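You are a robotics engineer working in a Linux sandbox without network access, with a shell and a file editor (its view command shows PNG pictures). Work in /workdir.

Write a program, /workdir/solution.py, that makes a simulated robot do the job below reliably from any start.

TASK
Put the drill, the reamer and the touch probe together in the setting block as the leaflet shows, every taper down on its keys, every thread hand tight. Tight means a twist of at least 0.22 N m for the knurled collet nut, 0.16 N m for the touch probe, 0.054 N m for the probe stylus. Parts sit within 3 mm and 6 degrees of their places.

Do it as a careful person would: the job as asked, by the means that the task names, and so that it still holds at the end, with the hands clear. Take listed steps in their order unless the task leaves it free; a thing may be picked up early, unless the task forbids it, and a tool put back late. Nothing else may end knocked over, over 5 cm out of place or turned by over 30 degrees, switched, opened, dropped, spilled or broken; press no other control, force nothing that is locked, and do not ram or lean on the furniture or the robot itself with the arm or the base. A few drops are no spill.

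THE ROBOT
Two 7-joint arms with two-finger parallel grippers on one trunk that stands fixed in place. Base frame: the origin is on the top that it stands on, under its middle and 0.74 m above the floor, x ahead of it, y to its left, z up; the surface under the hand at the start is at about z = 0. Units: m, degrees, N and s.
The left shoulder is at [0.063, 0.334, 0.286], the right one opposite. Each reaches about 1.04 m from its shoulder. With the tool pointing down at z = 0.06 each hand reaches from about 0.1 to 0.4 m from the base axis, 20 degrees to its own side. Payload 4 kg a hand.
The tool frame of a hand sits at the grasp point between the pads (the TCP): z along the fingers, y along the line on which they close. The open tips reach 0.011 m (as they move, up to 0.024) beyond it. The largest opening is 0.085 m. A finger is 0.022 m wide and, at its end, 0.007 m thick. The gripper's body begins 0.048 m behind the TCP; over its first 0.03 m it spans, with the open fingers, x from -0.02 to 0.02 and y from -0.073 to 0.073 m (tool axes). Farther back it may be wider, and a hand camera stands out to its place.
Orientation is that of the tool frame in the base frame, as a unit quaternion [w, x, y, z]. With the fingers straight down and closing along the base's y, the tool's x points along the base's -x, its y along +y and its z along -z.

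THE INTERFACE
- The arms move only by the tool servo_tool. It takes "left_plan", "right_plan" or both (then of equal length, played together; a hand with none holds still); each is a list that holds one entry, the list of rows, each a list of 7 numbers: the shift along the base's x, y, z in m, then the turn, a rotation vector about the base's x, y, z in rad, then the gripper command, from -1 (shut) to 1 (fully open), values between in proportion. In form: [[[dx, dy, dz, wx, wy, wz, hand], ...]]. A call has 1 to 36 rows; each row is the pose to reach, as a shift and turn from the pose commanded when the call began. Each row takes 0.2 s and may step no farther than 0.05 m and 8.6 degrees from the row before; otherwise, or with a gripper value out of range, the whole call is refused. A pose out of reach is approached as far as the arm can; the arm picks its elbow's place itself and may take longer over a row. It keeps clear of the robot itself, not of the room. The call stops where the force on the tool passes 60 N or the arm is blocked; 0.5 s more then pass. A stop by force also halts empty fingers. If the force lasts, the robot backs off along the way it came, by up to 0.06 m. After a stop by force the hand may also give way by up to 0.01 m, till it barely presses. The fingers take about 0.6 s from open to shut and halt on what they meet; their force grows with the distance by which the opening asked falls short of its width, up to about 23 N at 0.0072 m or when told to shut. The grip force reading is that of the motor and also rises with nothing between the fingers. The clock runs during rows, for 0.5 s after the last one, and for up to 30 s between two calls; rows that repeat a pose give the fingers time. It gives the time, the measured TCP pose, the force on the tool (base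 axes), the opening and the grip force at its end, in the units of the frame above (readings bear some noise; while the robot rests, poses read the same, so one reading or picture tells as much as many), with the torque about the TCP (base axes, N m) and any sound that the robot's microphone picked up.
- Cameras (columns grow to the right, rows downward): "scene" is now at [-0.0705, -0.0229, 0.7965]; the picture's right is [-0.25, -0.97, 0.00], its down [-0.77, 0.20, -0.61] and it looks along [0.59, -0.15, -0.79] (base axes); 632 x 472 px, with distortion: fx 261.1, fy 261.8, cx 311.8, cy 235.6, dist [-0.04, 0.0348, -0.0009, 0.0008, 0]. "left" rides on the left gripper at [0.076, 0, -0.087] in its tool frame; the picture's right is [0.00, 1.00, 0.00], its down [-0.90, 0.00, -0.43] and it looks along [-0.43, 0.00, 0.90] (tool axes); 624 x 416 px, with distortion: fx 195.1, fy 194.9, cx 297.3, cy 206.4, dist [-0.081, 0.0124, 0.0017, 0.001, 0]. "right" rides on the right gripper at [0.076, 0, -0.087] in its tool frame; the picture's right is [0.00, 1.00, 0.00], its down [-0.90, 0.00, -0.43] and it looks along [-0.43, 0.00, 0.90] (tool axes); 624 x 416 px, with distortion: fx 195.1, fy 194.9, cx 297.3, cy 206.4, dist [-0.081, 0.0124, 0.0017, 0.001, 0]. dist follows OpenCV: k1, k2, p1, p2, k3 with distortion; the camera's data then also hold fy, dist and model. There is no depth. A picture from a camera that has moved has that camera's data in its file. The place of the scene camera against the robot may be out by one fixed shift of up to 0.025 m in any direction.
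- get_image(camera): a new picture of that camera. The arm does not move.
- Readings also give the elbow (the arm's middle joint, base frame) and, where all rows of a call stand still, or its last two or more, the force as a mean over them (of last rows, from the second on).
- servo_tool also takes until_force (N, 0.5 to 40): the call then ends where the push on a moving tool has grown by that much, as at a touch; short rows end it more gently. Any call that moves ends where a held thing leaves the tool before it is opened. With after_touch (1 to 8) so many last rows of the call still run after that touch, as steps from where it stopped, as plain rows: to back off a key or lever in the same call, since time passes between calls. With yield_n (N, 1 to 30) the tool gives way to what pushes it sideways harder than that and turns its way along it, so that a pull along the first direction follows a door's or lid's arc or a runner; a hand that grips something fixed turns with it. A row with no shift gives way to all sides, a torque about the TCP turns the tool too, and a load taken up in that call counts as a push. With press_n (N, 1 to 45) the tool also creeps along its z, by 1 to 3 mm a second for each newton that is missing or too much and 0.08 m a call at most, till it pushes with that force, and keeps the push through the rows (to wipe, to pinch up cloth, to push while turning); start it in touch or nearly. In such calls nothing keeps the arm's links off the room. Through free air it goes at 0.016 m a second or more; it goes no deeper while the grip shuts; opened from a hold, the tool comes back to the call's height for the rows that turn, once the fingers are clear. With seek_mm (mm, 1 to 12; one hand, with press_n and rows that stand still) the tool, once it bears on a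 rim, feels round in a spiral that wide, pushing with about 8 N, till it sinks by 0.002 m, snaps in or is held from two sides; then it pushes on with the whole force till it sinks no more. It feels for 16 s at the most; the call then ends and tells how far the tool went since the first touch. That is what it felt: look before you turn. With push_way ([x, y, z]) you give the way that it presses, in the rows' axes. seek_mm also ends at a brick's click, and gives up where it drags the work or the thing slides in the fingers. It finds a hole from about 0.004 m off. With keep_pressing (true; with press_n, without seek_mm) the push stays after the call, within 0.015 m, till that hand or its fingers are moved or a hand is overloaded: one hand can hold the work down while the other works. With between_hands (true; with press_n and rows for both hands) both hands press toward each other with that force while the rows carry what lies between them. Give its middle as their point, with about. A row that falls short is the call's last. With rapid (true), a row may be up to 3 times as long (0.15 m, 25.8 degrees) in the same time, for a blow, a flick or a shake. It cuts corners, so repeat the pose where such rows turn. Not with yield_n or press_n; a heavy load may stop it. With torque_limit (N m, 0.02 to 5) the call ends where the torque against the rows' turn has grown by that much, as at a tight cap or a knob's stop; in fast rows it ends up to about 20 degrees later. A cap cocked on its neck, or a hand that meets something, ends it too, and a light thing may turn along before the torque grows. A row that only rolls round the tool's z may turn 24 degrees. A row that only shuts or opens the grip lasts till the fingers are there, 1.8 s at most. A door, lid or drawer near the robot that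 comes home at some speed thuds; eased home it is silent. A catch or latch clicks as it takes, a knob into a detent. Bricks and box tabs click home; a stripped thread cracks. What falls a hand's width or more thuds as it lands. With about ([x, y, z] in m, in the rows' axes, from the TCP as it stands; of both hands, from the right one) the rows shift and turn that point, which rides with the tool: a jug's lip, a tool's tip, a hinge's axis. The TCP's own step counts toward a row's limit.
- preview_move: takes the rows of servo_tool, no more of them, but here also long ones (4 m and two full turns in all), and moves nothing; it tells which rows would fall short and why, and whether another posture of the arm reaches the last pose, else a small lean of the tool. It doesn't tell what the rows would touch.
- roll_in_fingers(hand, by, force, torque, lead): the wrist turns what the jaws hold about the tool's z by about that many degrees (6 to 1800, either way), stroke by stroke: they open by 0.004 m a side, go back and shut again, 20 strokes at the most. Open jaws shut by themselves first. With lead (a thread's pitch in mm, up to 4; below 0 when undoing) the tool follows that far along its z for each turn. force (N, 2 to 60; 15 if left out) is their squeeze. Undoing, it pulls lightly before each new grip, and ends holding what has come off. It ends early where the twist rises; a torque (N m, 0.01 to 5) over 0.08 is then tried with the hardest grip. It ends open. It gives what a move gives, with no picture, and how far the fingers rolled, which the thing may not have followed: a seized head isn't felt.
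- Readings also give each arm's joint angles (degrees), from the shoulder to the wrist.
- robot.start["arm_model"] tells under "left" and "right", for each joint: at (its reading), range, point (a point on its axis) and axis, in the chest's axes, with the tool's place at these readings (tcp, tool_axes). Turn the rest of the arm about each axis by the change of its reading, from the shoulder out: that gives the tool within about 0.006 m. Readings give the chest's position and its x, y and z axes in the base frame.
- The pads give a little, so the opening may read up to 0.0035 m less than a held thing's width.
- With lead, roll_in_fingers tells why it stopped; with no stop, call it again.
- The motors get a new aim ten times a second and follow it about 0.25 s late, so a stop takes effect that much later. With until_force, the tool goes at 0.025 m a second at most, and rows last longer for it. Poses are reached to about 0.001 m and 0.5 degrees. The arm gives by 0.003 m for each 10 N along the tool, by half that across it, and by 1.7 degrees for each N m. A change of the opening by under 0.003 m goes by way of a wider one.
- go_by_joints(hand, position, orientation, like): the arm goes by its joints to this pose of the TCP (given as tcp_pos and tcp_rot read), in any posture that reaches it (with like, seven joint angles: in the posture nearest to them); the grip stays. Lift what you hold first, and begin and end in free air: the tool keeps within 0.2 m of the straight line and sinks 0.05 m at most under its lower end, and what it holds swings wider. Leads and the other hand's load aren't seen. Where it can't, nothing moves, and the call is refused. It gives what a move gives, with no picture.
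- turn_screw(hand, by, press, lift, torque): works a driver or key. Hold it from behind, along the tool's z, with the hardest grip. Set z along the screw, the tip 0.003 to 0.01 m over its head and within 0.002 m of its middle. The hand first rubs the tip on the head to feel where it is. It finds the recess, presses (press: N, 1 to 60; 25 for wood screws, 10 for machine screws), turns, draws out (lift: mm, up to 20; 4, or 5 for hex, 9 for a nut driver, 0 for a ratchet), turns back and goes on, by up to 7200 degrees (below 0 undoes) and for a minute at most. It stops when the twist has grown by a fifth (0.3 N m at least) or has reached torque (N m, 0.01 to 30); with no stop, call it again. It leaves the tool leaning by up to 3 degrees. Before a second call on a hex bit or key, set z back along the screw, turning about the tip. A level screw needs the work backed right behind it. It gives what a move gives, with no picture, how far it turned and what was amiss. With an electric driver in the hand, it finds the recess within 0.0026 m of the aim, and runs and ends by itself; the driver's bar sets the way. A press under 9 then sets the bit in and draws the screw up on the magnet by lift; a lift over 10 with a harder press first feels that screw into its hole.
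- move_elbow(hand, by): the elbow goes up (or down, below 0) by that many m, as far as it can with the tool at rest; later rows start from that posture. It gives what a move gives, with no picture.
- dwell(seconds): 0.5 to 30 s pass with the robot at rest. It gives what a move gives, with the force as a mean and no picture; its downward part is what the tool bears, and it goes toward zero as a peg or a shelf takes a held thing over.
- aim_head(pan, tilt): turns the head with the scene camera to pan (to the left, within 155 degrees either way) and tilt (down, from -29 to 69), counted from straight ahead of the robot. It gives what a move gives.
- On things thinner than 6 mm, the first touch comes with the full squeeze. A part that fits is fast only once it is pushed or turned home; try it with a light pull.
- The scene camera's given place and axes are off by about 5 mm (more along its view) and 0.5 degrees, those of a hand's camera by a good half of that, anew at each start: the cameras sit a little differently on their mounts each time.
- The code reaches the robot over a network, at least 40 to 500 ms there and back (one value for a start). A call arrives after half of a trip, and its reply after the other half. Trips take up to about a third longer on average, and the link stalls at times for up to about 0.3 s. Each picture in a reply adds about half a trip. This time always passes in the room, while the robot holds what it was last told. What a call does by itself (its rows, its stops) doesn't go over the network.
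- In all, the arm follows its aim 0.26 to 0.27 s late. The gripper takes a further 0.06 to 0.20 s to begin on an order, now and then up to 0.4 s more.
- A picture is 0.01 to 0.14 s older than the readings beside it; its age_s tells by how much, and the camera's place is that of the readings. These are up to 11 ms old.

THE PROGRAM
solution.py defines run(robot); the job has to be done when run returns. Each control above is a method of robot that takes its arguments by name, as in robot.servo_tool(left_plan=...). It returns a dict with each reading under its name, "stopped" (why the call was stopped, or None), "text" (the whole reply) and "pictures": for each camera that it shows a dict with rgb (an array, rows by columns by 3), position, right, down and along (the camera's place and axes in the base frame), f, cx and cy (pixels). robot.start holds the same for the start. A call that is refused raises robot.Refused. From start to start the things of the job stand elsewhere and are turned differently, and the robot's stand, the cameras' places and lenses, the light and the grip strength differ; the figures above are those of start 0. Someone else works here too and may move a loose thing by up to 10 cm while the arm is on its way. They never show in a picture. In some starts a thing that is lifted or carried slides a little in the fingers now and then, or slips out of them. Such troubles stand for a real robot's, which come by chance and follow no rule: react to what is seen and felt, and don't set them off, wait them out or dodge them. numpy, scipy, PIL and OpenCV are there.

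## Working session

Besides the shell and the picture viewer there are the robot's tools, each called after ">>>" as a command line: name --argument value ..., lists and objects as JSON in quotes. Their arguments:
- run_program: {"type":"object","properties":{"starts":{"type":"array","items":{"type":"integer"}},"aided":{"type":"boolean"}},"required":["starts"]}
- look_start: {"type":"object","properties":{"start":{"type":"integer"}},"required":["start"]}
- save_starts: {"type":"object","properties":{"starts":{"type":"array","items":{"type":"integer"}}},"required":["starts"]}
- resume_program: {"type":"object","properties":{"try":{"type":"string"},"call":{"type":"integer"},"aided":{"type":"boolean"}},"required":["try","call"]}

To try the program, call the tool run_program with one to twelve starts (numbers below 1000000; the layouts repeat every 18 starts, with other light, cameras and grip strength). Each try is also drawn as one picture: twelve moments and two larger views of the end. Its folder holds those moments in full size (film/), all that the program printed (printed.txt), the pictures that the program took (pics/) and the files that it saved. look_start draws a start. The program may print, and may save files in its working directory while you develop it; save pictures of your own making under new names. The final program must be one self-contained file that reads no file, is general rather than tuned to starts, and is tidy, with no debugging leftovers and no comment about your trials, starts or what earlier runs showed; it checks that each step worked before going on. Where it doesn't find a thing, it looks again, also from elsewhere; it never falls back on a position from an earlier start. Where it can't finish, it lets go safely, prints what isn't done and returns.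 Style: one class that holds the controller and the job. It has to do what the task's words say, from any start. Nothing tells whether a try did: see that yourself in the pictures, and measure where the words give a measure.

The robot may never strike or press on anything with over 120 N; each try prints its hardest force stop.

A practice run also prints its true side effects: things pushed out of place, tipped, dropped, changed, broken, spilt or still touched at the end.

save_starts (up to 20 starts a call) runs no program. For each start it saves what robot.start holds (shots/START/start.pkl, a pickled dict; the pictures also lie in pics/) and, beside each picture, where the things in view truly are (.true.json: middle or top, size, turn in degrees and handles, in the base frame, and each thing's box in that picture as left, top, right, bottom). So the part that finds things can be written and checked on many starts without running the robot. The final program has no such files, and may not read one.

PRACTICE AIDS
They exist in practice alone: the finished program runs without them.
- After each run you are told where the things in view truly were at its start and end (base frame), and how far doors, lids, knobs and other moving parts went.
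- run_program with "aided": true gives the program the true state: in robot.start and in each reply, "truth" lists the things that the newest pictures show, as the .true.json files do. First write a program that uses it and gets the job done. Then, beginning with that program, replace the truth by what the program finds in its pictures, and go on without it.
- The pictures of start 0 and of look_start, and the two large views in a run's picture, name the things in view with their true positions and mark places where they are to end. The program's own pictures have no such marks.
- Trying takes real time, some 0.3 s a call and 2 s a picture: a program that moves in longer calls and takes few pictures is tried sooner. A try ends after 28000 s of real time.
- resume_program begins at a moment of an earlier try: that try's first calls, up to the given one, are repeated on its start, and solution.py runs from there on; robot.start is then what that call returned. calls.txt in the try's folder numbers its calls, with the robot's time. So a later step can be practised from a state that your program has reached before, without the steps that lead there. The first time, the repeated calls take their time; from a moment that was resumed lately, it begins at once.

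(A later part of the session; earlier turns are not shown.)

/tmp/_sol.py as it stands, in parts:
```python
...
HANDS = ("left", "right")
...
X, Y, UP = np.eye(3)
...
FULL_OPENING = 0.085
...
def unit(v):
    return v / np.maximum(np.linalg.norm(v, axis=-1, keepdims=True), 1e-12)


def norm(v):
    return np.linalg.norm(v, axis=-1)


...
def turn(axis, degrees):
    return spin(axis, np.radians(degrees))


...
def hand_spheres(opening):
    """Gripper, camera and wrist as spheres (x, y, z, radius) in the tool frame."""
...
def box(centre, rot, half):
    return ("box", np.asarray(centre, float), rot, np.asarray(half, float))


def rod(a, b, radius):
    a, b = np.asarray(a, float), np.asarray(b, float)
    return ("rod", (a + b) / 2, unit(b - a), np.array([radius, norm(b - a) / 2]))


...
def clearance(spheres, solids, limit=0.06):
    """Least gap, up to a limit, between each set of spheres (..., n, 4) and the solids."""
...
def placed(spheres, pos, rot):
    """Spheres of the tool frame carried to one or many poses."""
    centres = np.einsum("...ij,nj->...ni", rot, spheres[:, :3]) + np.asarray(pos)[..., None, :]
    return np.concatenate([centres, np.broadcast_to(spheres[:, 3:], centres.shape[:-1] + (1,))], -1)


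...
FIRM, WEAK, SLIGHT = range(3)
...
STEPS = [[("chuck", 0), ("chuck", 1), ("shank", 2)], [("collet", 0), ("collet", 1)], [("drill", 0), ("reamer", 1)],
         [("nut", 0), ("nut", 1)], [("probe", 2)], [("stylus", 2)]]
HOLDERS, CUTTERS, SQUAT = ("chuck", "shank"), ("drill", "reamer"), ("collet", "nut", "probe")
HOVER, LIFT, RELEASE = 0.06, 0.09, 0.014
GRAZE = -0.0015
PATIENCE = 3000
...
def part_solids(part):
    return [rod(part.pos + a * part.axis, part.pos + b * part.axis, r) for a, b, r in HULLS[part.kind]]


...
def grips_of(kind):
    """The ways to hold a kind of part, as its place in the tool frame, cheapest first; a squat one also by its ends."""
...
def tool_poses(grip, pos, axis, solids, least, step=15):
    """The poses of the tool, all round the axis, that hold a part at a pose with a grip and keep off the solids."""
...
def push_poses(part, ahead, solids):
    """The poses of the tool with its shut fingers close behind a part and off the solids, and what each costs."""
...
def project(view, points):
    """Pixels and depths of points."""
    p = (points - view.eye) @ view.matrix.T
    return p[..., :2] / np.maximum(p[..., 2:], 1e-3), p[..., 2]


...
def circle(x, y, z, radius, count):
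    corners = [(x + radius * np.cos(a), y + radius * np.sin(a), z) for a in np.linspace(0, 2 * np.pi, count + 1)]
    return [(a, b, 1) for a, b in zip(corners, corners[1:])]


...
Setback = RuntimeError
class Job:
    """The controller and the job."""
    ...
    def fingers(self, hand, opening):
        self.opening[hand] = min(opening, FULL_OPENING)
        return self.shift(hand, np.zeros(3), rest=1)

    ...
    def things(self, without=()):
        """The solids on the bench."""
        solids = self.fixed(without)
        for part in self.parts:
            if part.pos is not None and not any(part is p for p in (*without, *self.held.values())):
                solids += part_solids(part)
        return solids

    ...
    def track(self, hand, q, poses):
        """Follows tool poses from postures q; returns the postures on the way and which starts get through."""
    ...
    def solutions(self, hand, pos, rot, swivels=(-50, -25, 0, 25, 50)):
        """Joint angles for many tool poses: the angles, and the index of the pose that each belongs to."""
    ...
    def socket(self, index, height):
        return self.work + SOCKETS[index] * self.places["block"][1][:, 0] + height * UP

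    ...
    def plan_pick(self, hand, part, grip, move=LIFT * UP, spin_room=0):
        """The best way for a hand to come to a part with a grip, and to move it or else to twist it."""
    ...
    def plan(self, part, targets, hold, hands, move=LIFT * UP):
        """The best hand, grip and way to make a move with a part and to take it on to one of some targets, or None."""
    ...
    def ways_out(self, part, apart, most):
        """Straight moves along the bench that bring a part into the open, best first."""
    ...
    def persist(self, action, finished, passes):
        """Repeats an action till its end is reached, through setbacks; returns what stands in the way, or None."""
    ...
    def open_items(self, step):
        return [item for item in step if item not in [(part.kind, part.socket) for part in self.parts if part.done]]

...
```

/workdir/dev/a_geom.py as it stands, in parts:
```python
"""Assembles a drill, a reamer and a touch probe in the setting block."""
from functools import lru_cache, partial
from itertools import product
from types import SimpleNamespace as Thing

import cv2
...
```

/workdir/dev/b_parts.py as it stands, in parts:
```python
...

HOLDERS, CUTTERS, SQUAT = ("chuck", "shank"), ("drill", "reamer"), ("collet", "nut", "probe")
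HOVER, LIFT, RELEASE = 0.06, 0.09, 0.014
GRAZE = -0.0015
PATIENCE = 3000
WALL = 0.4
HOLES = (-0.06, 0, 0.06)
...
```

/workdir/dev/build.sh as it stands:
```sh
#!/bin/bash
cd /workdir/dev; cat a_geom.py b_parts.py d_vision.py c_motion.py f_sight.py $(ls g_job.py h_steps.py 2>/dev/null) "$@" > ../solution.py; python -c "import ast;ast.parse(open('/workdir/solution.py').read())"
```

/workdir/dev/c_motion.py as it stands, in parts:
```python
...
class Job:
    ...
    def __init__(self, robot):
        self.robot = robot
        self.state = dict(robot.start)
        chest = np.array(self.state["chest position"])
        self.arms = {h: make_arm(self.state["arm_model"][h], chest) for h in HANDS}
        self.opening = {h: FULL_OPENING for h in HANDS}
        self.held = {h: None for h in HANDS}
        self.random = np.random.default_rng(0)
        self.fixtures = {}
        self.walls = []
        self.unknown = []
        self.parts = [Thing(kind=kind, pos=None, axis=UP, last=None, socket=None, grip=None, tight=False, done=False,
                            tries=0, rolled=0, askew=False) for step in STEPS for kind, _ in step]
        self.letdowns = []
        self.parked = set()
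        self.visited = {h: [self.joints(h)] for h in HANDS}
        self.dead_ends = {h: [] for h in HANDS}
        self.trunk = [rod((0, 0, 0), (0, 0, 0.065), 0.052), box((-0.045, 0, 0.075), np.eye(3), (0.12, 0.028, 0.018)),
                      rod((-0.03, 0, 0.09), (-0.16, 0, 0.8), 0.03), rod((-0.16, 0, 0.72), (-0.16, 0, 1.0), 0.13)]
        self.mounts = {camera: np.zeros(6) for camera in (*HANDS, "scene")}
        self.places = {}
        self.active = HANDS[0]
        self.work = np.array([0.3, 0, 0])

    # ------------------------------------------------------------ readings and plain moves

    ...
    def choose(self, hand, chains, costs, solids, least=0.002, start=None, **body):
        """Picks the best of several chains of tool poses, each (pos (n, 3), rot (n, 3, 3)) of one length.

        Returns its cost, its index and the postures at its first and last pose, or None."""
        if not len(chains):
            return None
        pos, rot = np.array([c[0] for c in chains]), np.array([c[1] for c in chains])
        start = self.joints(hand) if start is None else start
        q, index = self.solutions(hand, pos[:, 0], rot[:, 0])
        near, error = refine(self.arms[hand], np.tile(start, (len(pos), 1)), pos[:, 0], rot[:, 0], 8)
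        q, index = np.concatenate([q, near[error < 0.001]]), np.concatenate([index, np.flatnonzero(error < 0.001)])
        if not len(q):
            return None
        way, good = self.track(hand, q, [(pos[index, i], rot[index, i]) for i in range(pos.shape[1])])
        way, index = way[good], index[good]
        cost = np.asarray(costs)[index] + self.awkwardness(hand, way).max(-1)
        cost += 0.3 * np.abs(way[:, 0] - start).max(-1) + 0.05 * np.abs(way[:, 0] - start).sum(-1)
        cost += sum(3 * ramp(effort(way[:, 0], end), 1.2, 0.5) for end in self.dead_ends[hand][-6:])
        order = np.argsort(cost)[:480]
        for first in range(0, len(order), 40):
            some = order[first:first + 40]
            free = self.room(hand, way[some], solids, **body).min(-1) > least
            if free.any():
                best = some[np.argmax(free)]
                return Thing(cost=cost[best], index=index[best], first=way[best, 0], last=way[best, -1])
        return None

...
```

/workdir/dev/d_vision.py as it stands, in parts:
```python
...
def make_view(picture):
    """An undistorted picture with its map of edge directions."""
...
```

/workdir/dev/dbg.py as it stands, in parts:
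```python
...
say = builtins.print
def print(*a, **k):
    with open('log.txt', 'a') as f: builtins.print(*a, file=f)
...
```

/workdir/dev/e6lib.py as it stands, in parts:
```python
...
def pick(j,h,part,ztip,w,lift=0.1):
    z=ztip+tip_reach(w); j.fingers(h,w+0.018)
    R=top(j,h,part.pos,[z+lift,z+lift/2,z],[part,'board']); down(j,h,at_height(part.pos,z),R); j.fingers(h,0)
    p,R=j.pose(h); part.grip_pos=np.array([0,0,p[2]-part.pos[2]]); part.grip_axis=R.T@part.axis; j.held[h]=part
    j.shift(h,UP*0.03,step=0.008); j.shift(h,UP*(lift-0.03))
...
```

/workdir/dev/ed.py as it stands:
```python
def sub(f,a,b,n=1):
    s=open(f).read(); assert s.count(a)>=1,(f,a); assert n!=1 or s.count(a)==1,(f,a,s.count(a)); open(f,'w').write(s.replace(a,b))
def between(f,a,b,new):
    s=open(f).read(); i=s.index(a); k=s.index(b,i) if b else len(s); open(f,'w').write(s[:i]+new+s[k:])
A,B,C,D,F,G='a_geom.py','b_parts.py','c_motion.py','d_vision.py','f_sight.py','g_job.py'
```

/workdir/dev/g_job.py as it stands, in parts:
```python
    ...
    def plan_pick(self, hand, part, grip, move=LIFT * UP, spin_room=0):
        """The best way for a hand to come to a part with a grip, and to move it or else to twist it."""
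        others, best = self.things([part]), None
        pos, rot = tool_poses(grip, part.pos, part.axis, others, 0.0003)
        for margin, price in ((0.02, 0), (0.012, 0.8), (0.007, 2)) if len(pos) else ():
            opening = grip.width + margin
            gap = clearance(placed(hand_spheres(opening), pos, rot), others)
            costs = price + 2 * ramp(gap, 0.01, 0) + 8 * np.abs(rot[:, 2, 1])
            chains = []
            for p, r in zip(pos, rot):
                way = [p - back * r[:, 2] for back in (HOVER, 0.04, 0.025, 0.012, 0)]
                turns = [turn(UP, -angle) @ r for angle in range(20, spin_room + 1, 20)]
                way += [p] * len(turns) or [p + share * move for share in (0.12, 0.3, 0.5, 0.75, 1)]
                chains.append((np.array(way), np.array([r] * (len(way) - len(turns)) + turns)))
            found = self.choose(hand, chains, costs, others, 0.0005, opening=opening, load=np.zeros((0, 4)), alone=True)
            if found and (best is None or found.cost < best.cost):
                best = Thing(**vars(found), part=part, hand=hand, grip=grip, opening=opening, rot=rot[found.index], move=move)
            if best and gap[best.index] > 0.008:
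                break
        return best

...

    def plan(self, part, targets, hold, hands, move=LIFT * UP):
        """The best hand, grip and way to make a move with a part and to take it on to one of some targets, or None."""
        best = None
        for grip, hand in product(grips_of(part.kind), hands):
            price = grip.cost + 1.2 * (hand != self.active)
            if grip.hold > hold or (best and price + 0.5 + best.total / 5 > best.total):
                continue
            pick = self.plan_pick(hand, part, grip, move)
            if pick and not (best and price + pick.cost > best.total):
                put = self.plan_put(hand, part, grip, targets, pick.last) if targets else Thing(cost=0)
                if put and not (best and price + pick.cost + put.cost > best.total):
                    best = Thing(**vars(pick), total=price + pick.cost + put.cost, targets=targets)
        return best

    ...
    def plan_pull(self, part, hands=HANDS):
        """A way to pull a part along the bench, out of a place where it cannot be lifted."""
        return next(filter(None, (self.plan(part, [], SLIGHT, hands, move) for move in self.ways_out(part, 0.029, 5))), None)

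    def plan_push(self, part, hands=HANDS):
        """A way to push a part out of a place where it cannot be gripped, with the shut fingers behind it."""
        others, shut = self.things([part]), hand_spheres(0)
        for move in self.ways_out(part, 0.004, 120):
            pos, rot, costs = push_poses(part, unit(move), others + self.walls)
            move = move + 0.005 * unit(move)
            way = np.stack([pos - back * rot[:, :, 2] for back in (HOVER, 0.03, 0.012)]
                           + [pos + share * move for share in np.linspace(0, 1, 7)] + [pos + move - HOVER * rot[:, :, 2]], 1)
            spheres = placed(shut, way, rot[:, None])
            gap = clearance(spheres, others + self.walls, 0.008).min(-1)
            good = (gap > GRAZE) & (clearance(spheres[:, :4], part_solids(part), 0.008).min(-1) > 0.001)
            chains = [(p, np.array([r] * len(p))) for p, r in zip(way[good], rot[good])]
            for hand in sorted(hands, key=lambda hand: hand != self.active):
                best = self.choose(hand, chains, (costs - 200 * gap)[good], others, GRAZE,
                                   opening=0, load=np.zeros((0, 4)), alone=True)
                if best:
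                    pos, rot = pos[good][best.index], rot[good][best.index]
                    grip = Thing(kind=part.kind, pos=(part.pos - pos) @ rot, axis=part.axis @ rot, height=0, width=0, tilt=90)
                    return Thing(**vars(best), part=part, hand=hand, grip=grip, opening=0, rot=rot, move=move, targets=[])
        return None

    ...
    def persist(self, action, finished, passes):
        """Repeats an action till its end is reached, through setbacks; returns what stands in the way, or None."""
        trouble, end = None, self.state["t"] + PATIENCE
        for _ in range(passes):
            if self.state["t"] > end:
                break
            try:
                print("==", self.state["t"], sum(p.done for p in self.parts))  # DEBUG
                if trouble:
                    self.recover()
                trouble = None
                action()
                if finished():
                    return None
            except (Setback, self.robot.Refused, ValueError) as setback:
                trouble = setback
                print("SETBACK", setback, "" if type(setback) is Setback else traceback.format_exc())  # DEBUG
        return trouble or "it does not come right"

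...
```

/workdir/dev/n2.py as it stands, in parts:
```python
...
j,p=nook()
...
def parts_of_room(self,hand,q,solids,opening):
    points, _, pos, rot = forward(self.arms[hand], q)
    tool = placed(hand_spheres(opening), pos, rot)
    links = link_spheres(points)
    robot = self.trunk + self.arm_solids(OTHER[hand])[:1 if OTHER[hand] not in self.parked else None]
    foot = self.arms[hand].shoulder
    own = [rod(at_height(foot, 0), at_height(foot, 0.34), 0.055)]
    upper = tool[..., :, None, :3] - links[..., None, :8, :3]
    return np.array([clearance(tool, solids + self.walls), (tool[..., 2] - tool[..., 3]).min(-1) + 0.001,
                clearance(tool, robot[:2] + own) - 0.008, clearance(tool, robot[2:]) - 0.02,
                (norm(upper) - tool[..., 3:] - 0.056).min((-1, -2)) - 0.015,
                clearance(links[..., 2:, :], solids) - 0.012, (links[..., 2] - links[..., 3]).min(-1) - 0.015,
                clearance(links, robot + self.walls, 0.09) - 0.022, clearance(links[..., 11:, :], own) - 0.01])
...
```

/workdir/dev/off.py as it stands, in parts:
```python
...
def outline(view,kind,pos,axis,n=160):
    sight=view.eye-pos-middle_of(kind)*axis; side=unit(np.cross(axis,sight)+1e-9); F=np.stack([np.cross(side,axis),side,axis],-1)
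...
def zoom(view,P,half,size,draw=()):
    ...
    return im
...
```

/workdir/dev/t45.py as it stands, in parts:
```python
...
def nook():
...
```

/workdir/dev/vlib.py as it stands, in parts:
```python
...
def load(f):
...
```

```bash
cd /workdir/dev; cat > n4.py <<'E'
exec(open('n2.py').read().split("print('things floor")[0])
print('things floor trunk neck upper linkthings linkfloor linkrobot linkown')
for g in grips_of('chuck'):
    pos,rot=tool_poses(g,p.pos,p.axis,others,0.0003,5)
    if not len(pos): continue
    sp=placed(hand_spheres(g.width+0.007),pos,rot)
    ok=np.minimum(clearance(sp,others),clearance(sp,j.trunk[:2])-0.003)>0
    if not ok.any(): continue
    pos,rot=pos[ok],rot[ok]
    for hand in HANDS:
        q,idx=j.solutions(hand,pos,rot,(-100,-75,-50,-25,0,25,50,75,100))
        if not len(q): continue
        way,good=j.track(hand,q,[(pos[idx]-b*rot[idx][:,:,2],rot[idx]) for b in (0,0.012,0.025,0.04,0.06)])
        if not good.any(): print('no track'); continue
        R=parts_of_room(j,hand,way[good],others,g.width+0.007).min(-1); k=np.argmax(R.min(0))
        if R[:,k].min()>-0.004: print(g.hold,g.height,g.tilt,round(g.cost,1),hand,len(q),(R[:,k]*1000).round(1),np.degrees(way[good][k,0]).round(),rot[idx][good][k][:,2].round(2))
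E
timeout 250 python n4.py
```

```text
[array([-0.021, -0.098,  0.   ]), array([-0.05 , -0.087,  0.   ]), array([ 0.01 , -0.099,  0.   ]), array([-0.015, -0.068,  0.   ]), array([ 0.015, -0.068,  0.   ])]
things floor trunk neck upper linkthings linkfloor linkrobot linkown
no track
2 -0.014 90 5.4 left 71 [  0.9   7.1  -2.4  34.9 190.   48.  181.1  19.   50. ] [-134.  -79.  100.   97.   61.   97.   28.] [ 0.04  0.44 -0.9 ]
2 -0.014 90 5.4 left 71 [  0.9   7.1  -2.4  40.  150.   48.  181.1  18.9  50. ] [-134.  -79.  100.   97.   61.   97. -152.] [ 0.04  0.44 -0.9 ]
no track
no track
2 -0.014 90 6.4 left 74 [  1.7   9.6  -2.5  36.1 189.8  48.  183.6  18.8  50. ] [-134.  -79.  100.   97.   61.   97.   28.] [ 0.04  0.44 -0.9 ]
2 -0.014 90 6.4 left 74 [  1.7   9.6  -2.5  40.  149.6  48.  183.6  18.7  50. ] [-134.  -79.  100.   97.   61.   97. -152.] [ 0.04  0.44 -0.9 ]
no track
no track
2 -0.014 90 7.2 left 89 [  2.4  11.6  -2.6  37.1 189.6  48.  185.6  18.7  50. ] [-134.  -78.  100.   97.   61.   97.   28.] [ 0.04  0.44 -0.9 ]
2 -0.014 90 7.2 left 89 [  2.4  11.6  -2.6  40.  149.2  48.  185.6  18.6  50. ] [-134.  -78.  100.   97.   61.   97. -152.] [ 0.04  0.44 -0.9 ]
no track
no track
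no track
no track
2 -0.034 110 7.8 left 7 [  0.    9.3  26.1  40.  174.   15.2 126.4  68.   50. ] [ 84.  67.  27.  70. -26. 100. 104.] [-0.39  0.66 -0.64]
2 -0.034 55 8.1 left 16 [  0.2   9.9  -3.3   8.2 165.6  48.   94.2  -3.5  50. ] [ 87.  72. -26.  71.  40. 105.  57.] [ 0.52  0.69 -0.5 ]
2 -0.034 55 8.1 left 16 [  0.2   9.9  -3.3   8.2 143.1  48.   94.1  -3.4  50. ] [  87.   72.  -26.   71.   40.  105. -123.] [ 0.52  0.69 -0.5 ]
2 -0.057 145 9.0 left 16 [ -1.3  12.1  52.   40.  185.9  26.   80.2  68.   50. ] [ 51.  71.   0.  72. -28.  98. -83.] [-0.84  0.32 -0.43]
2 -0.057 145 9.0 right 18 [ -1.3  12.1  52.   40.  197.6  25.9  80.2  68.   50. ] [ 28.  61.   0. 109. -46.  71.  57.] [-0.84  0.32 -0.43]
```

```bash
cd /workdir/dev; cat > n5.py <<'E'
exec(open('n2.py').read().split("print('things floor")[0])
shut=hand_spheres(0)
mv=j.ways_out(p,0.004,120); print(len(mv))
t0=time.process_time()
for move in mv[:120:3]:
    t=time.process_time()
    pos,rot,costs=push_poses(p,unit(move),others+j.walls)
    t1=time.process_time()-t
    m=move+0.005*unit(move)
    way = np.stack([pos - back * rot[:, :, 2] for back in (HOVER, 0.03, 0.012)] + [pos + share * m for share in np.linspace(0, 1, 7)] + [pos + m - HOVER * rot[:, :, 2]], 1)
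    sp=placed(shut,way,rot[:,None])
    gap=clearance(sp,others+j.walls,0.008).min(-1)
    good=(gap>GRAZE)&(clearance(sp[:,:4],part_solids(p),0.008).min(-1)>0.001)
    tr=np.minimum(clearance(sp,j.trunk[:2]).min(-1)-0.008,clearance(sp,j.trunk[2:]).min(-1)-0.02)
    print(move.round(3),len(pos),good.sum(),(good&(tr>GRAZE)).sum(),round(tr[good].max(),4) if good.any() else None,round(t1,2),round(time.process_time()-t,2))
E
timeout 250 python n5.py
```

```text
[array([-0.021, -0.098,  0.   ]), array([-0.05 , -0.087,  0.   ]), array([ 0.01 , -0.099,  0.   ]), array([-0.015, -0.068,  0.   ]), array([ 0.015, -0.068,  0.   ])]
56
[-0.021 -0.098  0.   ] 110 80 0 -0.0263 0.62 0.85
[-0.041 -0.091  0.   ] 8 8 0 -0.0586 0.55 0.58
[-0.059 -0.081  0.   ] 0 0 0 None 0.62 0.63
[-0.007 -0.07   0.   ] 230 154 0 -0.0241 0.62 1.16
[-0.015 -0.068  0.   ] 110 81 0 -0.0263 0.62 0.85
[ 0.028 -0.064  0.   ] 1321 667 0 -0.0113 0.45 3.36
[ 0.022 -0.067  0.   ] 1035 600 0 -0.0118 0.43 2.44
[ 0.031 -0.095  0.   ] 1035 581 0 -0.0118 0.37 2.21
[ 0.074 -0.067  0.   ] 1933 761 0 -0.0242 0.36 4.1
[ 0.05  -0.087  0.   ] 1584 714 0 -0.0152 0.42 3.8
[ 0.047 -0.052  0.   ] 1842 810 0 -0.0252 0.41 4.32
[-0.018 -0.041  0.   ] 8 8 0 -0.0395 0.56 0.58
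[-0.005 -0.045  0.   ] 230 158 0 -0.0243 0.61 1.18
[ 0.018 -0.041  0.   ] 1321 678 0 -0.0141 0.54 3.64
[ 0.014 -0.043  0.   ] 1035 614 0 -0.0118 0.43 2.79
[ 0.03  -0.033  0.   ] 1842 868 0 -0.0258 0.44 4.4
[-0.015 -0.02   0.   ] 0 0 0 None 0.55 0.56
[ 0.036 -0.026  0.   ] 2036 982 0 -0.0198 0.5 4.98
[ 0.008 -0.024  0.   ] 1035 614 0 -0.0118 0.43 2.87
```

```bash
cd /workdir/dev; cat > n6.py <<'E'
from t45 import *
j,p=nook()
ims=[]
for n in (208,210,223,225):
    g=f'/workdir/runs/031_start211/pics/{n}_right'; c=json.load(open(g+'.json')); c['rgb']=cv2.imread(g+'.png')[:,:,::-1].copy()
    v=make_view(c)
    ring=np.concatenate([turn(UP,np.arange(0,360,6))@(0.052*X)+z*UP for z in (0,0.065)])
    cs=np.array(list(product((-0.165,0.075),(-0.028,0.028),(0.057,0.093))))
    ed=np.concatenate([np.linspace(a,b,30) for a in cs for b in cs if (a!=b).sum()==1])
    ims.append(zoom(v,[0.07,-0.02,0.04],0.1,480,[(ring,(0,255,0)),(ed,(0,255,255)),(outline(v,'chuck',p.pos,p.axis),(255,0,255))]))
cv2.imwrite('/tmp/n6.png',np.vstack([np.hstack(ims[:2]),np.hstack(ims[2:])]))
E
timeout 250 python n6.py; grep -n "def make_view" -A16 d_vision.py
```

```text
14:def make_view(picture):
15-    """An undistorted picture with its map of edge directions."""
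16-    height, width = picture["rgb"].shape[:2]
17-    lens = np.array([[picture["f"], 0, picture["cx"]], [0, picture.get("fy", picture["f"]), picture["cy"]], [0, 0, 1]])
18-    source = cv2.initUndistortRectifyMap(lens, np.array(picture.get("dist", np.zeros(5)), float), None, lens,
19-                                         (width, height), cv2.CV_32FC1)
20-    rgb = cv2.remap(np.float32(picture["rgb"]), *source, cv2.INTER_CUBIC, borderMode=cv2.BORDER_REPLICATE).clip(0, 255)
21-    soft = cv2.GaussianBlur(rgb, (0, 0), 0.6)
22-    gx, gy = cv2.Scharr(soft, cv2.CV_32F, 1, 0), cv2.Scharr(soft, cv2.CV_32F, 0, 1)
23-    xx, yy, xy = (gx * gx).sum(-1), (gy * gy).sum(-1), (gx * gy).sum(-1)
24-    floor = 12 * np.percentile(xx + yy, 40) + 3 * (0.6 * np.median(rgb[:height // 2])) ** 2
25-    shading = cv2.morphologyEx(cv2.blur(xx + yy, (3, 3)), cv2.MORPH_OPEN, np.ones((9, 9)))
26-    scale = cv2.dilate(xx + yy, np.ones((5, 5))) + np.float32(floor) + 4 * np.minimum(shading, np.float32(2 * floor))
27-    edges = np.dstack([(xx - yy) / scale, 2 * xy / scale])
28-    view = Thing(rgb=np.uint8(rgb + 0.5), lens=lens, size=(width, height), hidden=np.zeros((height, width), np.uint8),
29-                 told=(np.array(picture["position"], float),
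30-                       Rotation.from_matrix([picture["right"], picture["down"], picture["along"]]).as_matrix()),
```

View /tmp/n6.png

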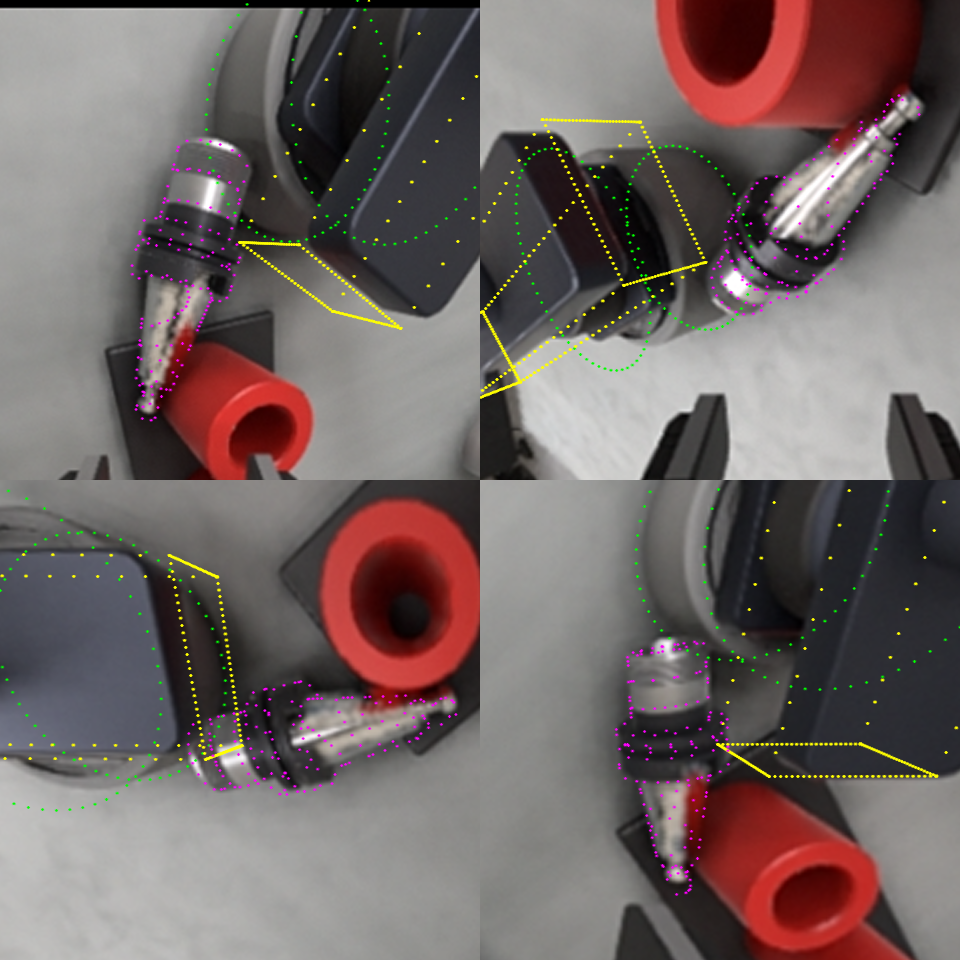

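```bash
cd /workdir/dev; cat > n7.py <<'E'
from t45 import *
import sys
V=[]
for n in (208,210,223,225):
    g=f'/workdir/runs/031_start211/pics/{n}_right'; c=json.load(open(g+'.json')); c['rgb']=cv2.imread(g+'.png')[:,:,::-1].copy()
    V.append(make_view(c))
def boxedges(x0,x1,w,z0,z1):
    cs=np.array(list(product((x0,x1),(-w,w),(z0,z1))))
    return np.concatenate([np.linspace(a,b,int(norm(a-b)/0.004)+2) for a in cs for b in cs if (a!=b).sum()==1])
def rings(*rz): return np.concatenate([turn(UP,np.arange(0,360,8))@(r*X)+z*UP for r,z in rz])
def pic(draw,f='/tmp/n6.png'):
    ims=[np.uint8(255*(zoom(v,[0.04,0,0.06],0.08,560,[])/255.)**0.55) for v in V]
    for im,v in zip(ims,V):
        uv,d=project(v,np.array([0.04,0,0.06])); s=560/(2*0.08/d*v.lens[0,0])
        for Q,col in draw:
            for u,w in (project(v,Q)[0]-uv)*s+280:
                if abs(u)<1e4 and abs(w)<1e4: cv2.circle(im,(int(u*16),int(w*16)),14,col,-1,cv2.LINE_AA,4)
    cv2.imwrite(f,np.vstack([np.hstack(ims[:2]),np.hstack(ims[2:])]))
if __name__=='__main__':
    print([v.eye.round(3) for v in V]); pic([])
E
timeout 250 python n7.py
```

```text
[array([ 0.111, -0.096,  0.198]), array([ 0.211, -0.055,  0.177]), array([ 0.15 , -0.002,  0.27 ]), array([ 0.009, -0.144,  0.27 ])]
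```

View /tmp/n6.png

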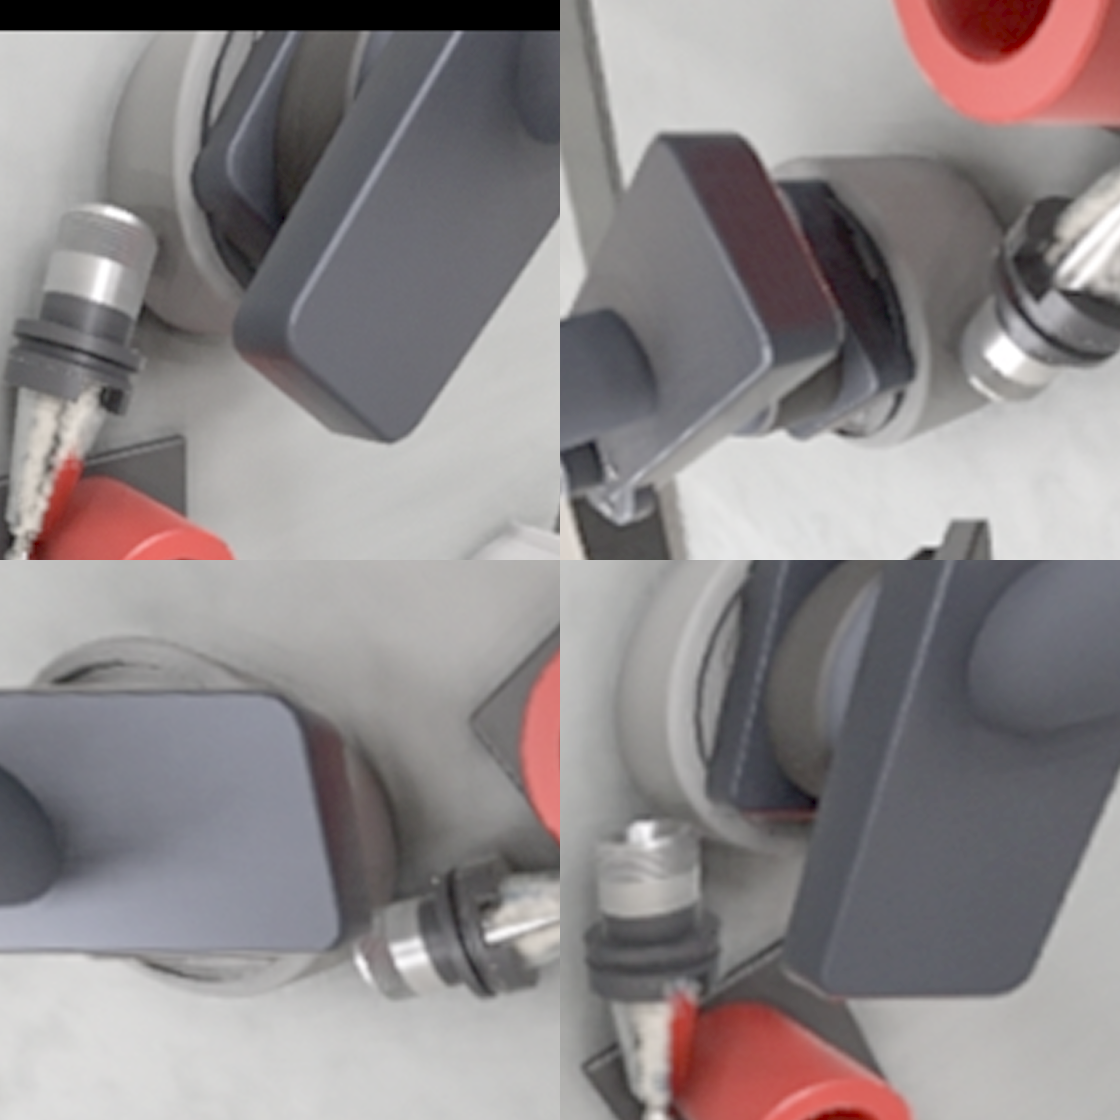

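```bash
cd /workdir/dev; cat > n8.py <<'E'
from n7 import *
def tri(obs):
    def res(P):
        out=[]
        for k,(u,w) in obs.items():
            v=V[k]; uv,d=project(v,np.array([0.04,0,0.06])); s=560/(2*0.08/d*v.lens[0,0])
            out+=list((project(v,P)[0]-uv)*s+280-(u,w))
        return out
    r=least_squares(res,[0.06,0,0.09]); return r.x.round(4),np.abs(r.fun).max().round(1)
print(tri({0:(283,345),1:(212,362),2:(338,390),3:(260,435)}))
print(tri({0:(395,450),1:(100,133),2:(292,132),3:(460,435)}))
print(tri({0:(228,330),1:(285,335),3:(220,408)}))
print('low plate',tri({0:(222,170),1:(322,392),3:(178,250)}))
pic([(boxedges(-0.165,0.062,0.028,0.08,0.103),(0,255,255)),(rings((0.05,0),(0.05,0.036),(0.044,0.08)),(0,255,0))])
E
timeout 250 python n8.py
```

```text
(array([ 0.0713, -0.024 ,  0.1052]), np.float64(3.9))
(array([0.0712, 0.0266, 0.1037]), np.float64(4.2))
(array([ 0.0691, -0.023 ,  0.0853]), np.float64(3.5))
low plate (array([ 0.0315, -0.0319,  0.0593]), np.float64(4.5))
```

View /tmp/n6.png

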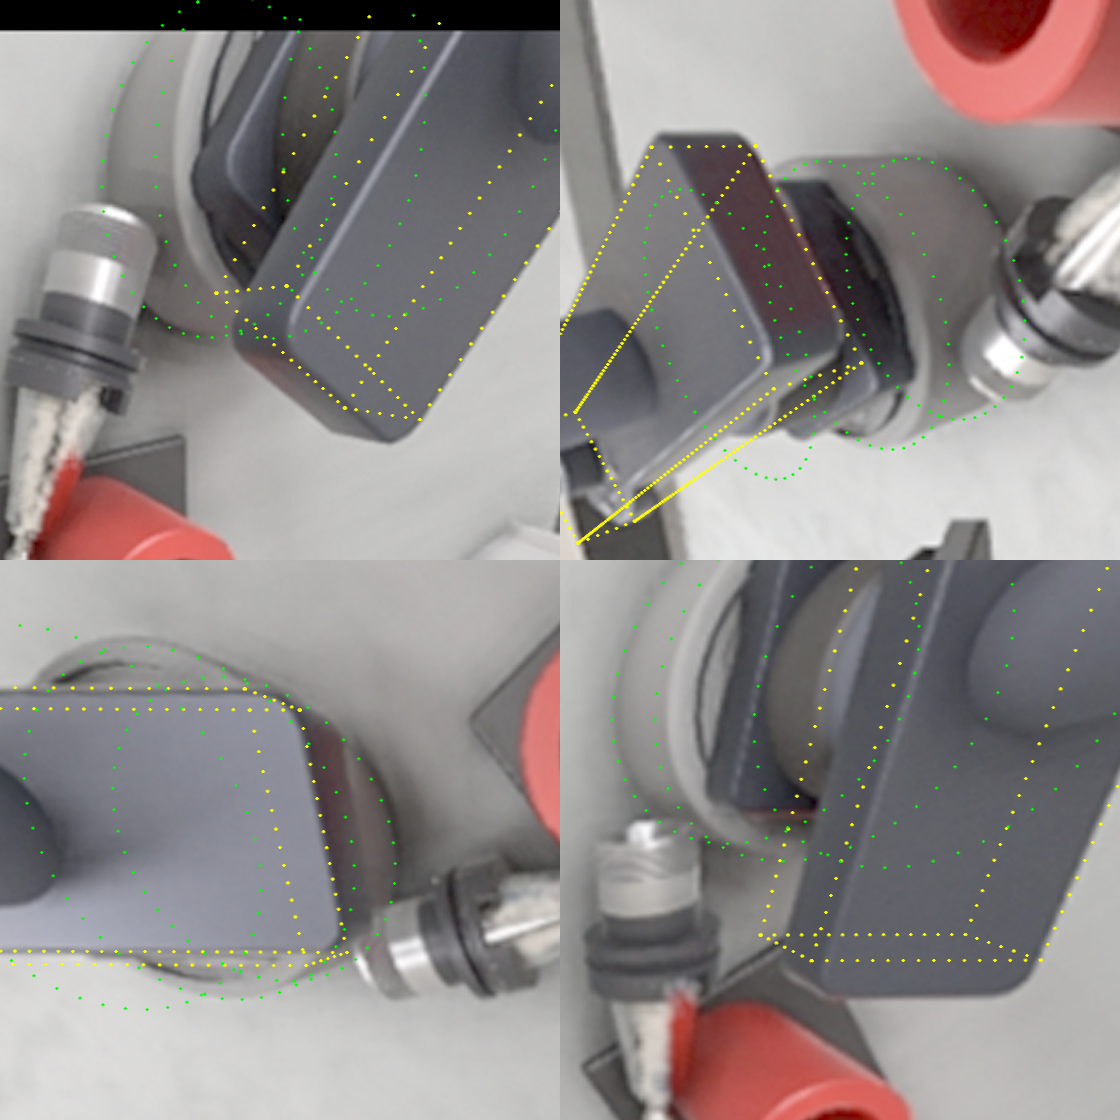

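```bash
cd /workdir/dev; cat > e20.py <<'E'
from ed import *
sub(C,"rod((0, 0, 0), (0, 0, 0.065), 0.052), box((-0.045, 0, 0.075), np.eye(3), (0.12, 0.028, 0.018)),","rod((0, 0, 0), (0, 0, 0.085), 0.051), box((-0.048, 0, 0.095), np.eye(3), (0.12, 0.026, 0.011)),")
E
python e20.py; timeout 250 python n4.py
```

```text
[array([-0.021, -0.098,  0.   ]), array([-0.05 , -0.087,  0.   ]), array([ 0.01 , -0.099,  0.   ]), array([-0.015, -0.068,  0.   ]), array([ 0.015, -0.068,  0.   ])]
things floor trunk neck upper linkthings linkfloor linkrobot linkown
no track
0 0.012 130 4.5 left 9 [  0.7   2.6  -0.8  40.  229.9  44.3 150.3  68.   50. ] [ 45.  56. -31.  98.  -4.  57.  93.] [-0.6   0.22 -0.77]
0 0.012 130 4.5 right 9 [  0.7   2.6  -0.8  40.   99.4  44.3 150.4  68.   50. ] [  87.   61.   61.  134.  -75.   88. -125.] [-0.6   0.22 -0.77]
0 0.012 130 4.5 left 9 [  0.7   2.6  -0.8  40.  229.8  44.3 150.4  68.   50. ] [ 45.  56. -31.  98.  -4.  57. -87.] [-0.6   0.22 -0.77]
0 0.012 130 4.5 right 10 [  0.7   2.6  -0.8  40.  151.8  44.3 150.4  68.   50. ] [ 46.  44.   0. 132. -62.  41.  36.] [-0.6   0.22 -0.77]
1 0.012 130 5.3 left 36 [  7.1   0.9   0.8  40.  198.2  17.4 136.7  68.   50. ] [ 82.  59.  29.  91. -44.  86. 123.] [-0.63  0.33 -0.71]
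1 0.012 130 5.3 right 35 [  7.1   0.9   0.8  40.  110.4  17.3 127.3  68.   50. ] [ 170. -103.   90.  137.   77.   59.   84.] [-0.63  0.33 -0.71]
1 0.012 130 5.3 left 36 [  7.1   0.9   0.8  40.  226.   17.4 136.7  68.   50. ] [ 48.  61. -29.  89.  -4.  69. -94.] [-0.63  0.33 -0.71]
1 0.012 130 5.3 right 36 [  7.1   0.9   0.8  40.  126.8  17.3 127.3  68.   50. ] [ 170. -103.   90.  137.   77.   59.  -96.] [-0.63  0.33 -0.71]
2 -0.014 90 5.4 left 71 [  0.9   7.1   0.1  34.9 190.   48.  181.1  19.   50. ] [-134.  -79.  100.   97.   61.   97.   28.] [ 0.04  0.44 -0.9 ]
2 -0.014 90 5.4 left 71 [  0.9   7.1   0.1  40.  150.   48.  181.1  18.9  50. ] [-134.  -79.  100.   97.   61.   97. -152.] [ 0.04  0.44 -0.9 ]
no track
no track
2 -0.014 90 6.4 left 74 [  1.7   9.6   0.   36.1 189.8  48.  183.6  18.8  50. ] [-134.  -79.  100.   97.   61.   97.   28.] [ 0.04  0.44 -0.9 ]
2 -0.014 90 6.4 left 74 [  1.7   9.6   0.   40.  149.6  48.  183.6  18.7  50. ] [-134.  -79.  100.   97.   61.   97. -152.] [ 0.04  0.44 -0.9 ]
no track
no track
2 -0.014 90 7.2 left 89 [  2.4  11.6  -0.1  37.1 189.6  48.  185.6  18.7  50. ] [-134.  -78.  100.   97.   61.   97.   28.] [ 0.04  0.44 -0.9 ]
2 -0.014 90 7.2 left 89 [  2.4  11.6  -0.1  40.  149.2  48.  185.6  18.6  50. ] [-134.  -78.  100.   97.   61.   97. -152.] [ 0.04  0.44 -0.9 ]
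no track
no track
no track
no track
2 -0.034 110 7.8 left 7 [  0.    9.3  35.6  40.  174.   15.2 126.4  68.   50. ] [ 84.  67.  27.  70. -26. 100. 104.] [-0.39  0.66 -0.64]
2 -0.034 55 8.1 left 16 [  0.2   9.9  -3.2   8.2 165.6  48.   94.2  -3.5  50. ] [ 87.  72. -26.  71.  40. 105.  57.] [ 0.52  0.69 -0.5 ]
2 -0.034 55 8.1 left 16 [  0.2   9.9  -3.2   8.2 143.1  48.   94.1  -3.4  50. ] [  87.   72.  -26.   71.   40.  105. -123.] [ 0.52  0.69 -0.5 ]
2 -0.057 145 9.0 left 16 [ -1.3  12.1  52.   40.  185.9  26.   80.2  68.   50. ] [ 51.  71.   0.  72. -28.  98. -83.] [-0.84  0.32 -0.43]
2 -0.057 145 9.0 right 18 [ -1.3  12.1  52.   40.  197.6  25.9  80.2  68.   50. ] [ 28.  61.   0. 109. -46.  71.  57.] [-0.84  0.32 -0.43]
```

```bash
cd /workdir/dev; for d in ../runs/02[6789]_start*; do echo -n "$(basename $d): "; grep -o 'done [0-9]* cpu [0-9]* setbacks [0-9]*' $d/printed.txt || echo; done; head -12 d_vision.py; grep -n "trunk" *.py | grep '^[a-g]_'
```

```text
026_start108: 
026_start116: 
026_start119: 
026_start120: done 11 cpu 189 setbacks 1
026_start121: 
026_start122: 
026_start123: done 11 cpu 197 setbacks 0
026_start125: done 11 cpu 182 setbacks 0
027_start126: done 11 cpu 214 setbacks 2
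027_start127: done 11 cpu 190 setbacks 0
027_start129: done 11 cpu 218 setbacks 1
027_start134: done 11 cpu 191 setbacks 0
027_start137: done 11 cpu 189 setbacks 0
027_start139: done 11 cpu 269 setbacks 0
027_start140: done 11 cpu 221 setbacks 2
027_start142: done 11 cpu 220 setbacks 0
028_start1: done 4 cpu 551 setbacks 16
028_start11: done 4 cpu 514 setbacks 18
028_start13: done 11 cpu 284 setbacks 9
028_start14: done 11 cpu 192 setbacks 3
028_start17: done 10 cpu 1036 setbacks 35
028_start4: done 11 cpu 370 setbacks 12
028_start5: done 11 cpu 293 setbacks 6
028_start8: done 11 cpu 156 setbacks 4
029_start0: done 4 cpu 469 setbacks 7
029_start10: done 6 cpu 1565 setbacks 16
029_start12: done 11 cpu 302 setbacks 8
029_start2: done 11 cpu 226 setbacks 4
029_start3: done 11 cpu 224 setbacks 4
029_start6: done 4 cpu 428 setbacks 1
029_start7: done 4 cpu 449 setbacks 8
029_start8: done 1 cpu 456 setbacks 3


# ---------------------------------------------------------------- pictures

BLURS = (0.0, 1.3, 2.8)
MAP_ZERO, MAP_ONE = 128, 80
STREAKS = 10


def ramp(value, low, high):
    return np.clip((value - low) / (high - low), 0, 1)

c_motion.py:26:        self.trunk = [rod((0, 0, 0), (0, 0, 0.085), 0.051), box((-0.048, 0, 0.095), np.eye(3), (0.12, 0.026, 0.011)),
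c_motion.py:108:        robot = self.trunk + self.arm_solids(OTHER[hand])[:1 if alone and OTHER[hand] not in self.parked else None]
f_sight.py:13:        robot = self.trunk[:3]
f_sight.py:29:        gap = clearance(np.pad(beams, ((0, 0), (0, 0), (0, 1))), self.things(without) + self.trunk)
f_sight.py:266:        solids, found = self.screens() + self.trunk[:1], []
g_job.py:58:        gap = clearance(np.c_[grid + 0.01 * UP, np.zeros(len(grid))][:, None], self.things() + self.trunk + self.feet(0.15), 0.11)
g_job.py:93:        gap = clearance(way, self.screens([part]) + walls + self.trunk + self.walls + self.feet(0.06), 0.07)
```

```bash
cd /workdir/dev; cat > e21.py <<'E'
from ed import *
sub(A,"from functools import lru_cache, partial\nfrom itertools import product\n","from functools import lru_cache, partial\nfrom itertools import islice, product\nfrom time import thread_time\n")
sub(B,"PATIENCE = 3000\n","")
sub(B,"HOLDERS, CUTTERS, SQUAT =","# The most seconds that one step may take: on the robot's clock, and of computing.\nPATIENCE, THOUGHT = 3000, 900\n\nHOLDERS, CUTTERS, SQUAT =")
sub(C,"        self.work = np.array([0.3, 0, 0])\n","        self.work = np.array([0.3, 0, 0])\n        self.deadline = np.inf\n")
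sub(C,"clearance(tool, robot[:2] + own) - 0.008,","clearance(tool, robot[:2] + own) - 0.005,")
sub(C,"""        if not len(chains):
            return None
""","""        if thread_time() > self.deadline:
            raise Setback("no way was found in time")
        if not len(chains):
            return None
""")
sub(G,"""        trouble, end = None, self.state["t"] + PATIENCE
""","""        trouble, end, self.deadline = None, self.state["t"] + PATIENCE, thread_time() + THOUGHT
""")
sub(G,"""            if self.state["t"] > end:""","""            if self.state["t"] > end or thread_time() > self.deadline:""")
sub(G,"""        return next(filter(None, (self.plan(part, [], SLIGHT, hands, move) for move in self.ways_out(part, 0.029, 5))), None)
""","""        holds = ((hand, grip) for grip, hand in product(grips_of(part.kind), hands) if self.plan_pick(hand, part, grip, 0 * UP))
        holds = list(islice(holds, 20))
        for move in self.ways_out(part, 0.015, 30):
            picks = [pick for hand, grip in holds if (pick := self.plan_pick(hand, part, grip, move))]
            if picks:
                best = min(picks, key=lambda pick: pick.cost + pick.grip.cost + 1.2 * (pick.hand != self.active))
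                return Thing(**vars(best), targets=[])
        return None
""")
sub(G,"""    def plan(self, part, targets, hold, hands, move=LIFT * UP):
        \"\"\"The best hand, grip and way to make a move with a part and to take it on to one of some targets, or None.\"\"\"""","""    def plan(self, part, targets, hold, hands):
        \"\"\"The best hand, grip and way to lift a part and to take it on to one of some targets, or None.\"\"\"""")
sub(G,"            pick = self.plan_pick(hand, part, grip, move)\n            if pick and not","            pick = self.plan_pick(hand, part, grip)\n            if pick and not")
sub(G,"""        others, shut = self.things([part]), hand_spheres(0)
""","""        others, shut = self.things([part]), hand_spheres(0)
        solids = others + self.walls + self.trunk
""")
sub(G,"push_poses(part, unit(move), others + self.walls)","push_poses(part, unit(move), solids)")
sub(G,"gap = clearance(spheres, others + self.walls, 0.008)","gap = clearance(spheres, solids, 0.008)")
sub(G,"gap = clearance(placed(hand_spheres(opening), pos, rot), others)\n","gap = clearance(placed(hand_spheres(opening), pos, rot), others + self.trunk)\n")
E
python e21.py; timeout 280 python t45.py
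```

```text
seat None 10
aside None 16
pull ('left', 130, 0.012, array([-0.0208, -0.0978,  0.    ])) 26
push None 38
[array([-0.021, -0.098,  0.   ]), array([-0.05 , -0.087,  0.   ]), array([ 0.01 , -0.099,  0.   ]), array([-0.015, -0.068,  0.   ]), array([ 0.081, -0.059,  0.   ])]
```

```bash
cd /workdir/dev; cat e10.py e11.py | head -60; ls ../shots | tr '\n' ' '; sed -n '240,262p' ../runs/031_start211/calls.txt
```

```text
def run(robot):
    j=Job(robot); j.explore()
    tests=[('nose',(0.04,0.032,0.011),(90,75)),('tap1',(-0.014,0.030,0.011),(90,)),('tap2',(-0.034,0.024,0.008),(90,75,110)),('nose55',(0.04,0.032,0.011),(55,45)),('tap2-130',(-0.034,0.025,0.008),(130,)),('stud',(-0.057,0.0106,0.004),(90,110))]
    for name,f,tilts in tests:
      try:
        best=None
        for p in j.parts[:2]:
            if p.pos is None: continue
            GRIPS[p.kind]=[(*f,tilts)]
            for g in grips_of(p.kind):
                if g.cost>1: continue
                for h in HANDS:
                    pl=j.plan_pick(h,p,g)
                    if pl and (best is None or pl.cost+2*(h!=j.active)<best[0]): best=(pl.cost+2*(h!=j.active),p,pl)
        if not best: say(name,'no plan'); continue
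        _,p,pl=best; h=pl.hand; j.use(h)
        views=j.observe(h,p)
        if not views: say(name,'lost'); j.hunt(p) if p.pos is None else 0; continue
        pl=j.plan_pick(h,p,pl.grip)
        j.take(p,pl,views); p0,R0=j.pose(h); w=j.gap(h)
        def rep(): 
            j.snap(h); return j.miss(p,*j.carry_pose(h),j.pose(h)[1])+f' o{j.gap(h)*1000:.1f}'
        j.shift(h,0.03*UP,step=0.005); j.shift(h,0.07*UP,step=0.015); a=rep()
        j.shift(h,0.06*UP,step=0.04); j.shift(h,-0.06*UP,step=0.04); j.call('dwell',seconds=3); b=rep()
        say(name,pl.grip.tilt,f'w{w*1000:.1f}',a,'|',b)
        j.line(h,p0+0.0*UP,R0,step=0.004,until_force=3)
        j.release(h)
      except Exception as e:
        say(name,'ERR',str(e)[:100]); j.recover()

def run(robot):
    d0=pickle.load(open(f'/workdir/runs/{RUN}/v001.pkl','rb')); d=pickle.load(open(f'/workdir/runs/{RUN}/v{VIEW:03d}.pkl','rb'))
    start=dict(robot.start)
    class R:
        def __getattr__(s,k): return getattr(robot,k)
    r=R(); r.start={**d0[1],**start,'arm_model':d0[1]['arm_model']}; j=Job(r); e=d[3]
    j.mounts=e['mounts']; j.parts=e['parts']; j.held=e['held']; j.opening=e['opening']; j.active=e['active']; j.parked={OTHER[j.active]}
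    for k,(p,Q) in e['places'].items(): j.put(k,np.array([p[0],p[1],np.radians(bearing(Q[:,0]))]))
    step=next(s for s in STEPS if j.open_items(s)); t=time.process_time()
    say(j.persist(partial(j.advance,step),lambda: not j.open_items(step),PASSES),round(time.process_time()-t))
0 1 10 1004 11 12 13 14 15 16 17 18 2 22 25 26 3 4 40 5 5003 6 7 8 9 240 790.1 s get_image
241 792.8 s servo_tool
242 796.0 s go_by_joints
243 799.1 s go_by_joints
244 801.0 s servo_tool
245 801.4 s get_image
246 806.5 s go_by_joints
247 808.7 s servo_tool
248 809.1 s get_image
249 811.9 s servo_tool
250 815.0 s go_by_joints
251 818.8 s go_by_joints
252 819.1 s get_image
253 823.1 s servo_tool
254 823.5 s get_image
255 826.7 s servo_tool
256 827.0 s get_image
257 833.6 s go_by_joints
258 837.2 s go_by_joints
259 837.5 s get_image
260 841.2 s servo_tool
261 844.3 s servo_tool
262 848.4 s go_by_joints
```

```bash
cd /workdir/dev; cat > e22.py <<'E'

def run(robot):
    d0=pickle.load(open('/workdir/runs/027_start139/v001.pkl','rb'))
    class R:
        def __getattr__(s,k): return getattr(robot,k)
    r=R(); r.start={**d0[1],**dict(robot.start),'arm_model':d0[1]['arm_model']}; j=Job(r)
    t=time.process_time()
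    try:
        j.fingers('right',FULL_OPENING)
        print(j.persist(j.explore,j.loose,3))
        cs=[p for p in j.parts if p.kind=='chuck']; sh=next(p for p in j.parts if p.kind=='shank')
        c=next((p for p in cs if p.pos is None),cs[1])
        for p,s in ((c,0),(sh,2)): p.socket=s; p.pos=j.socket(s,0.078); p.axis=UP; p.done=True
        step=STEPS[0]
        say(j.persist(partial(j.advance,step),lambda: not j.open_items(step),10),round(time.process_time()-t))
    except Exception: say(traceback.format_exc()[-700:])
E
./build.sh dbg.py e22.py
```

```text
(no output)
```

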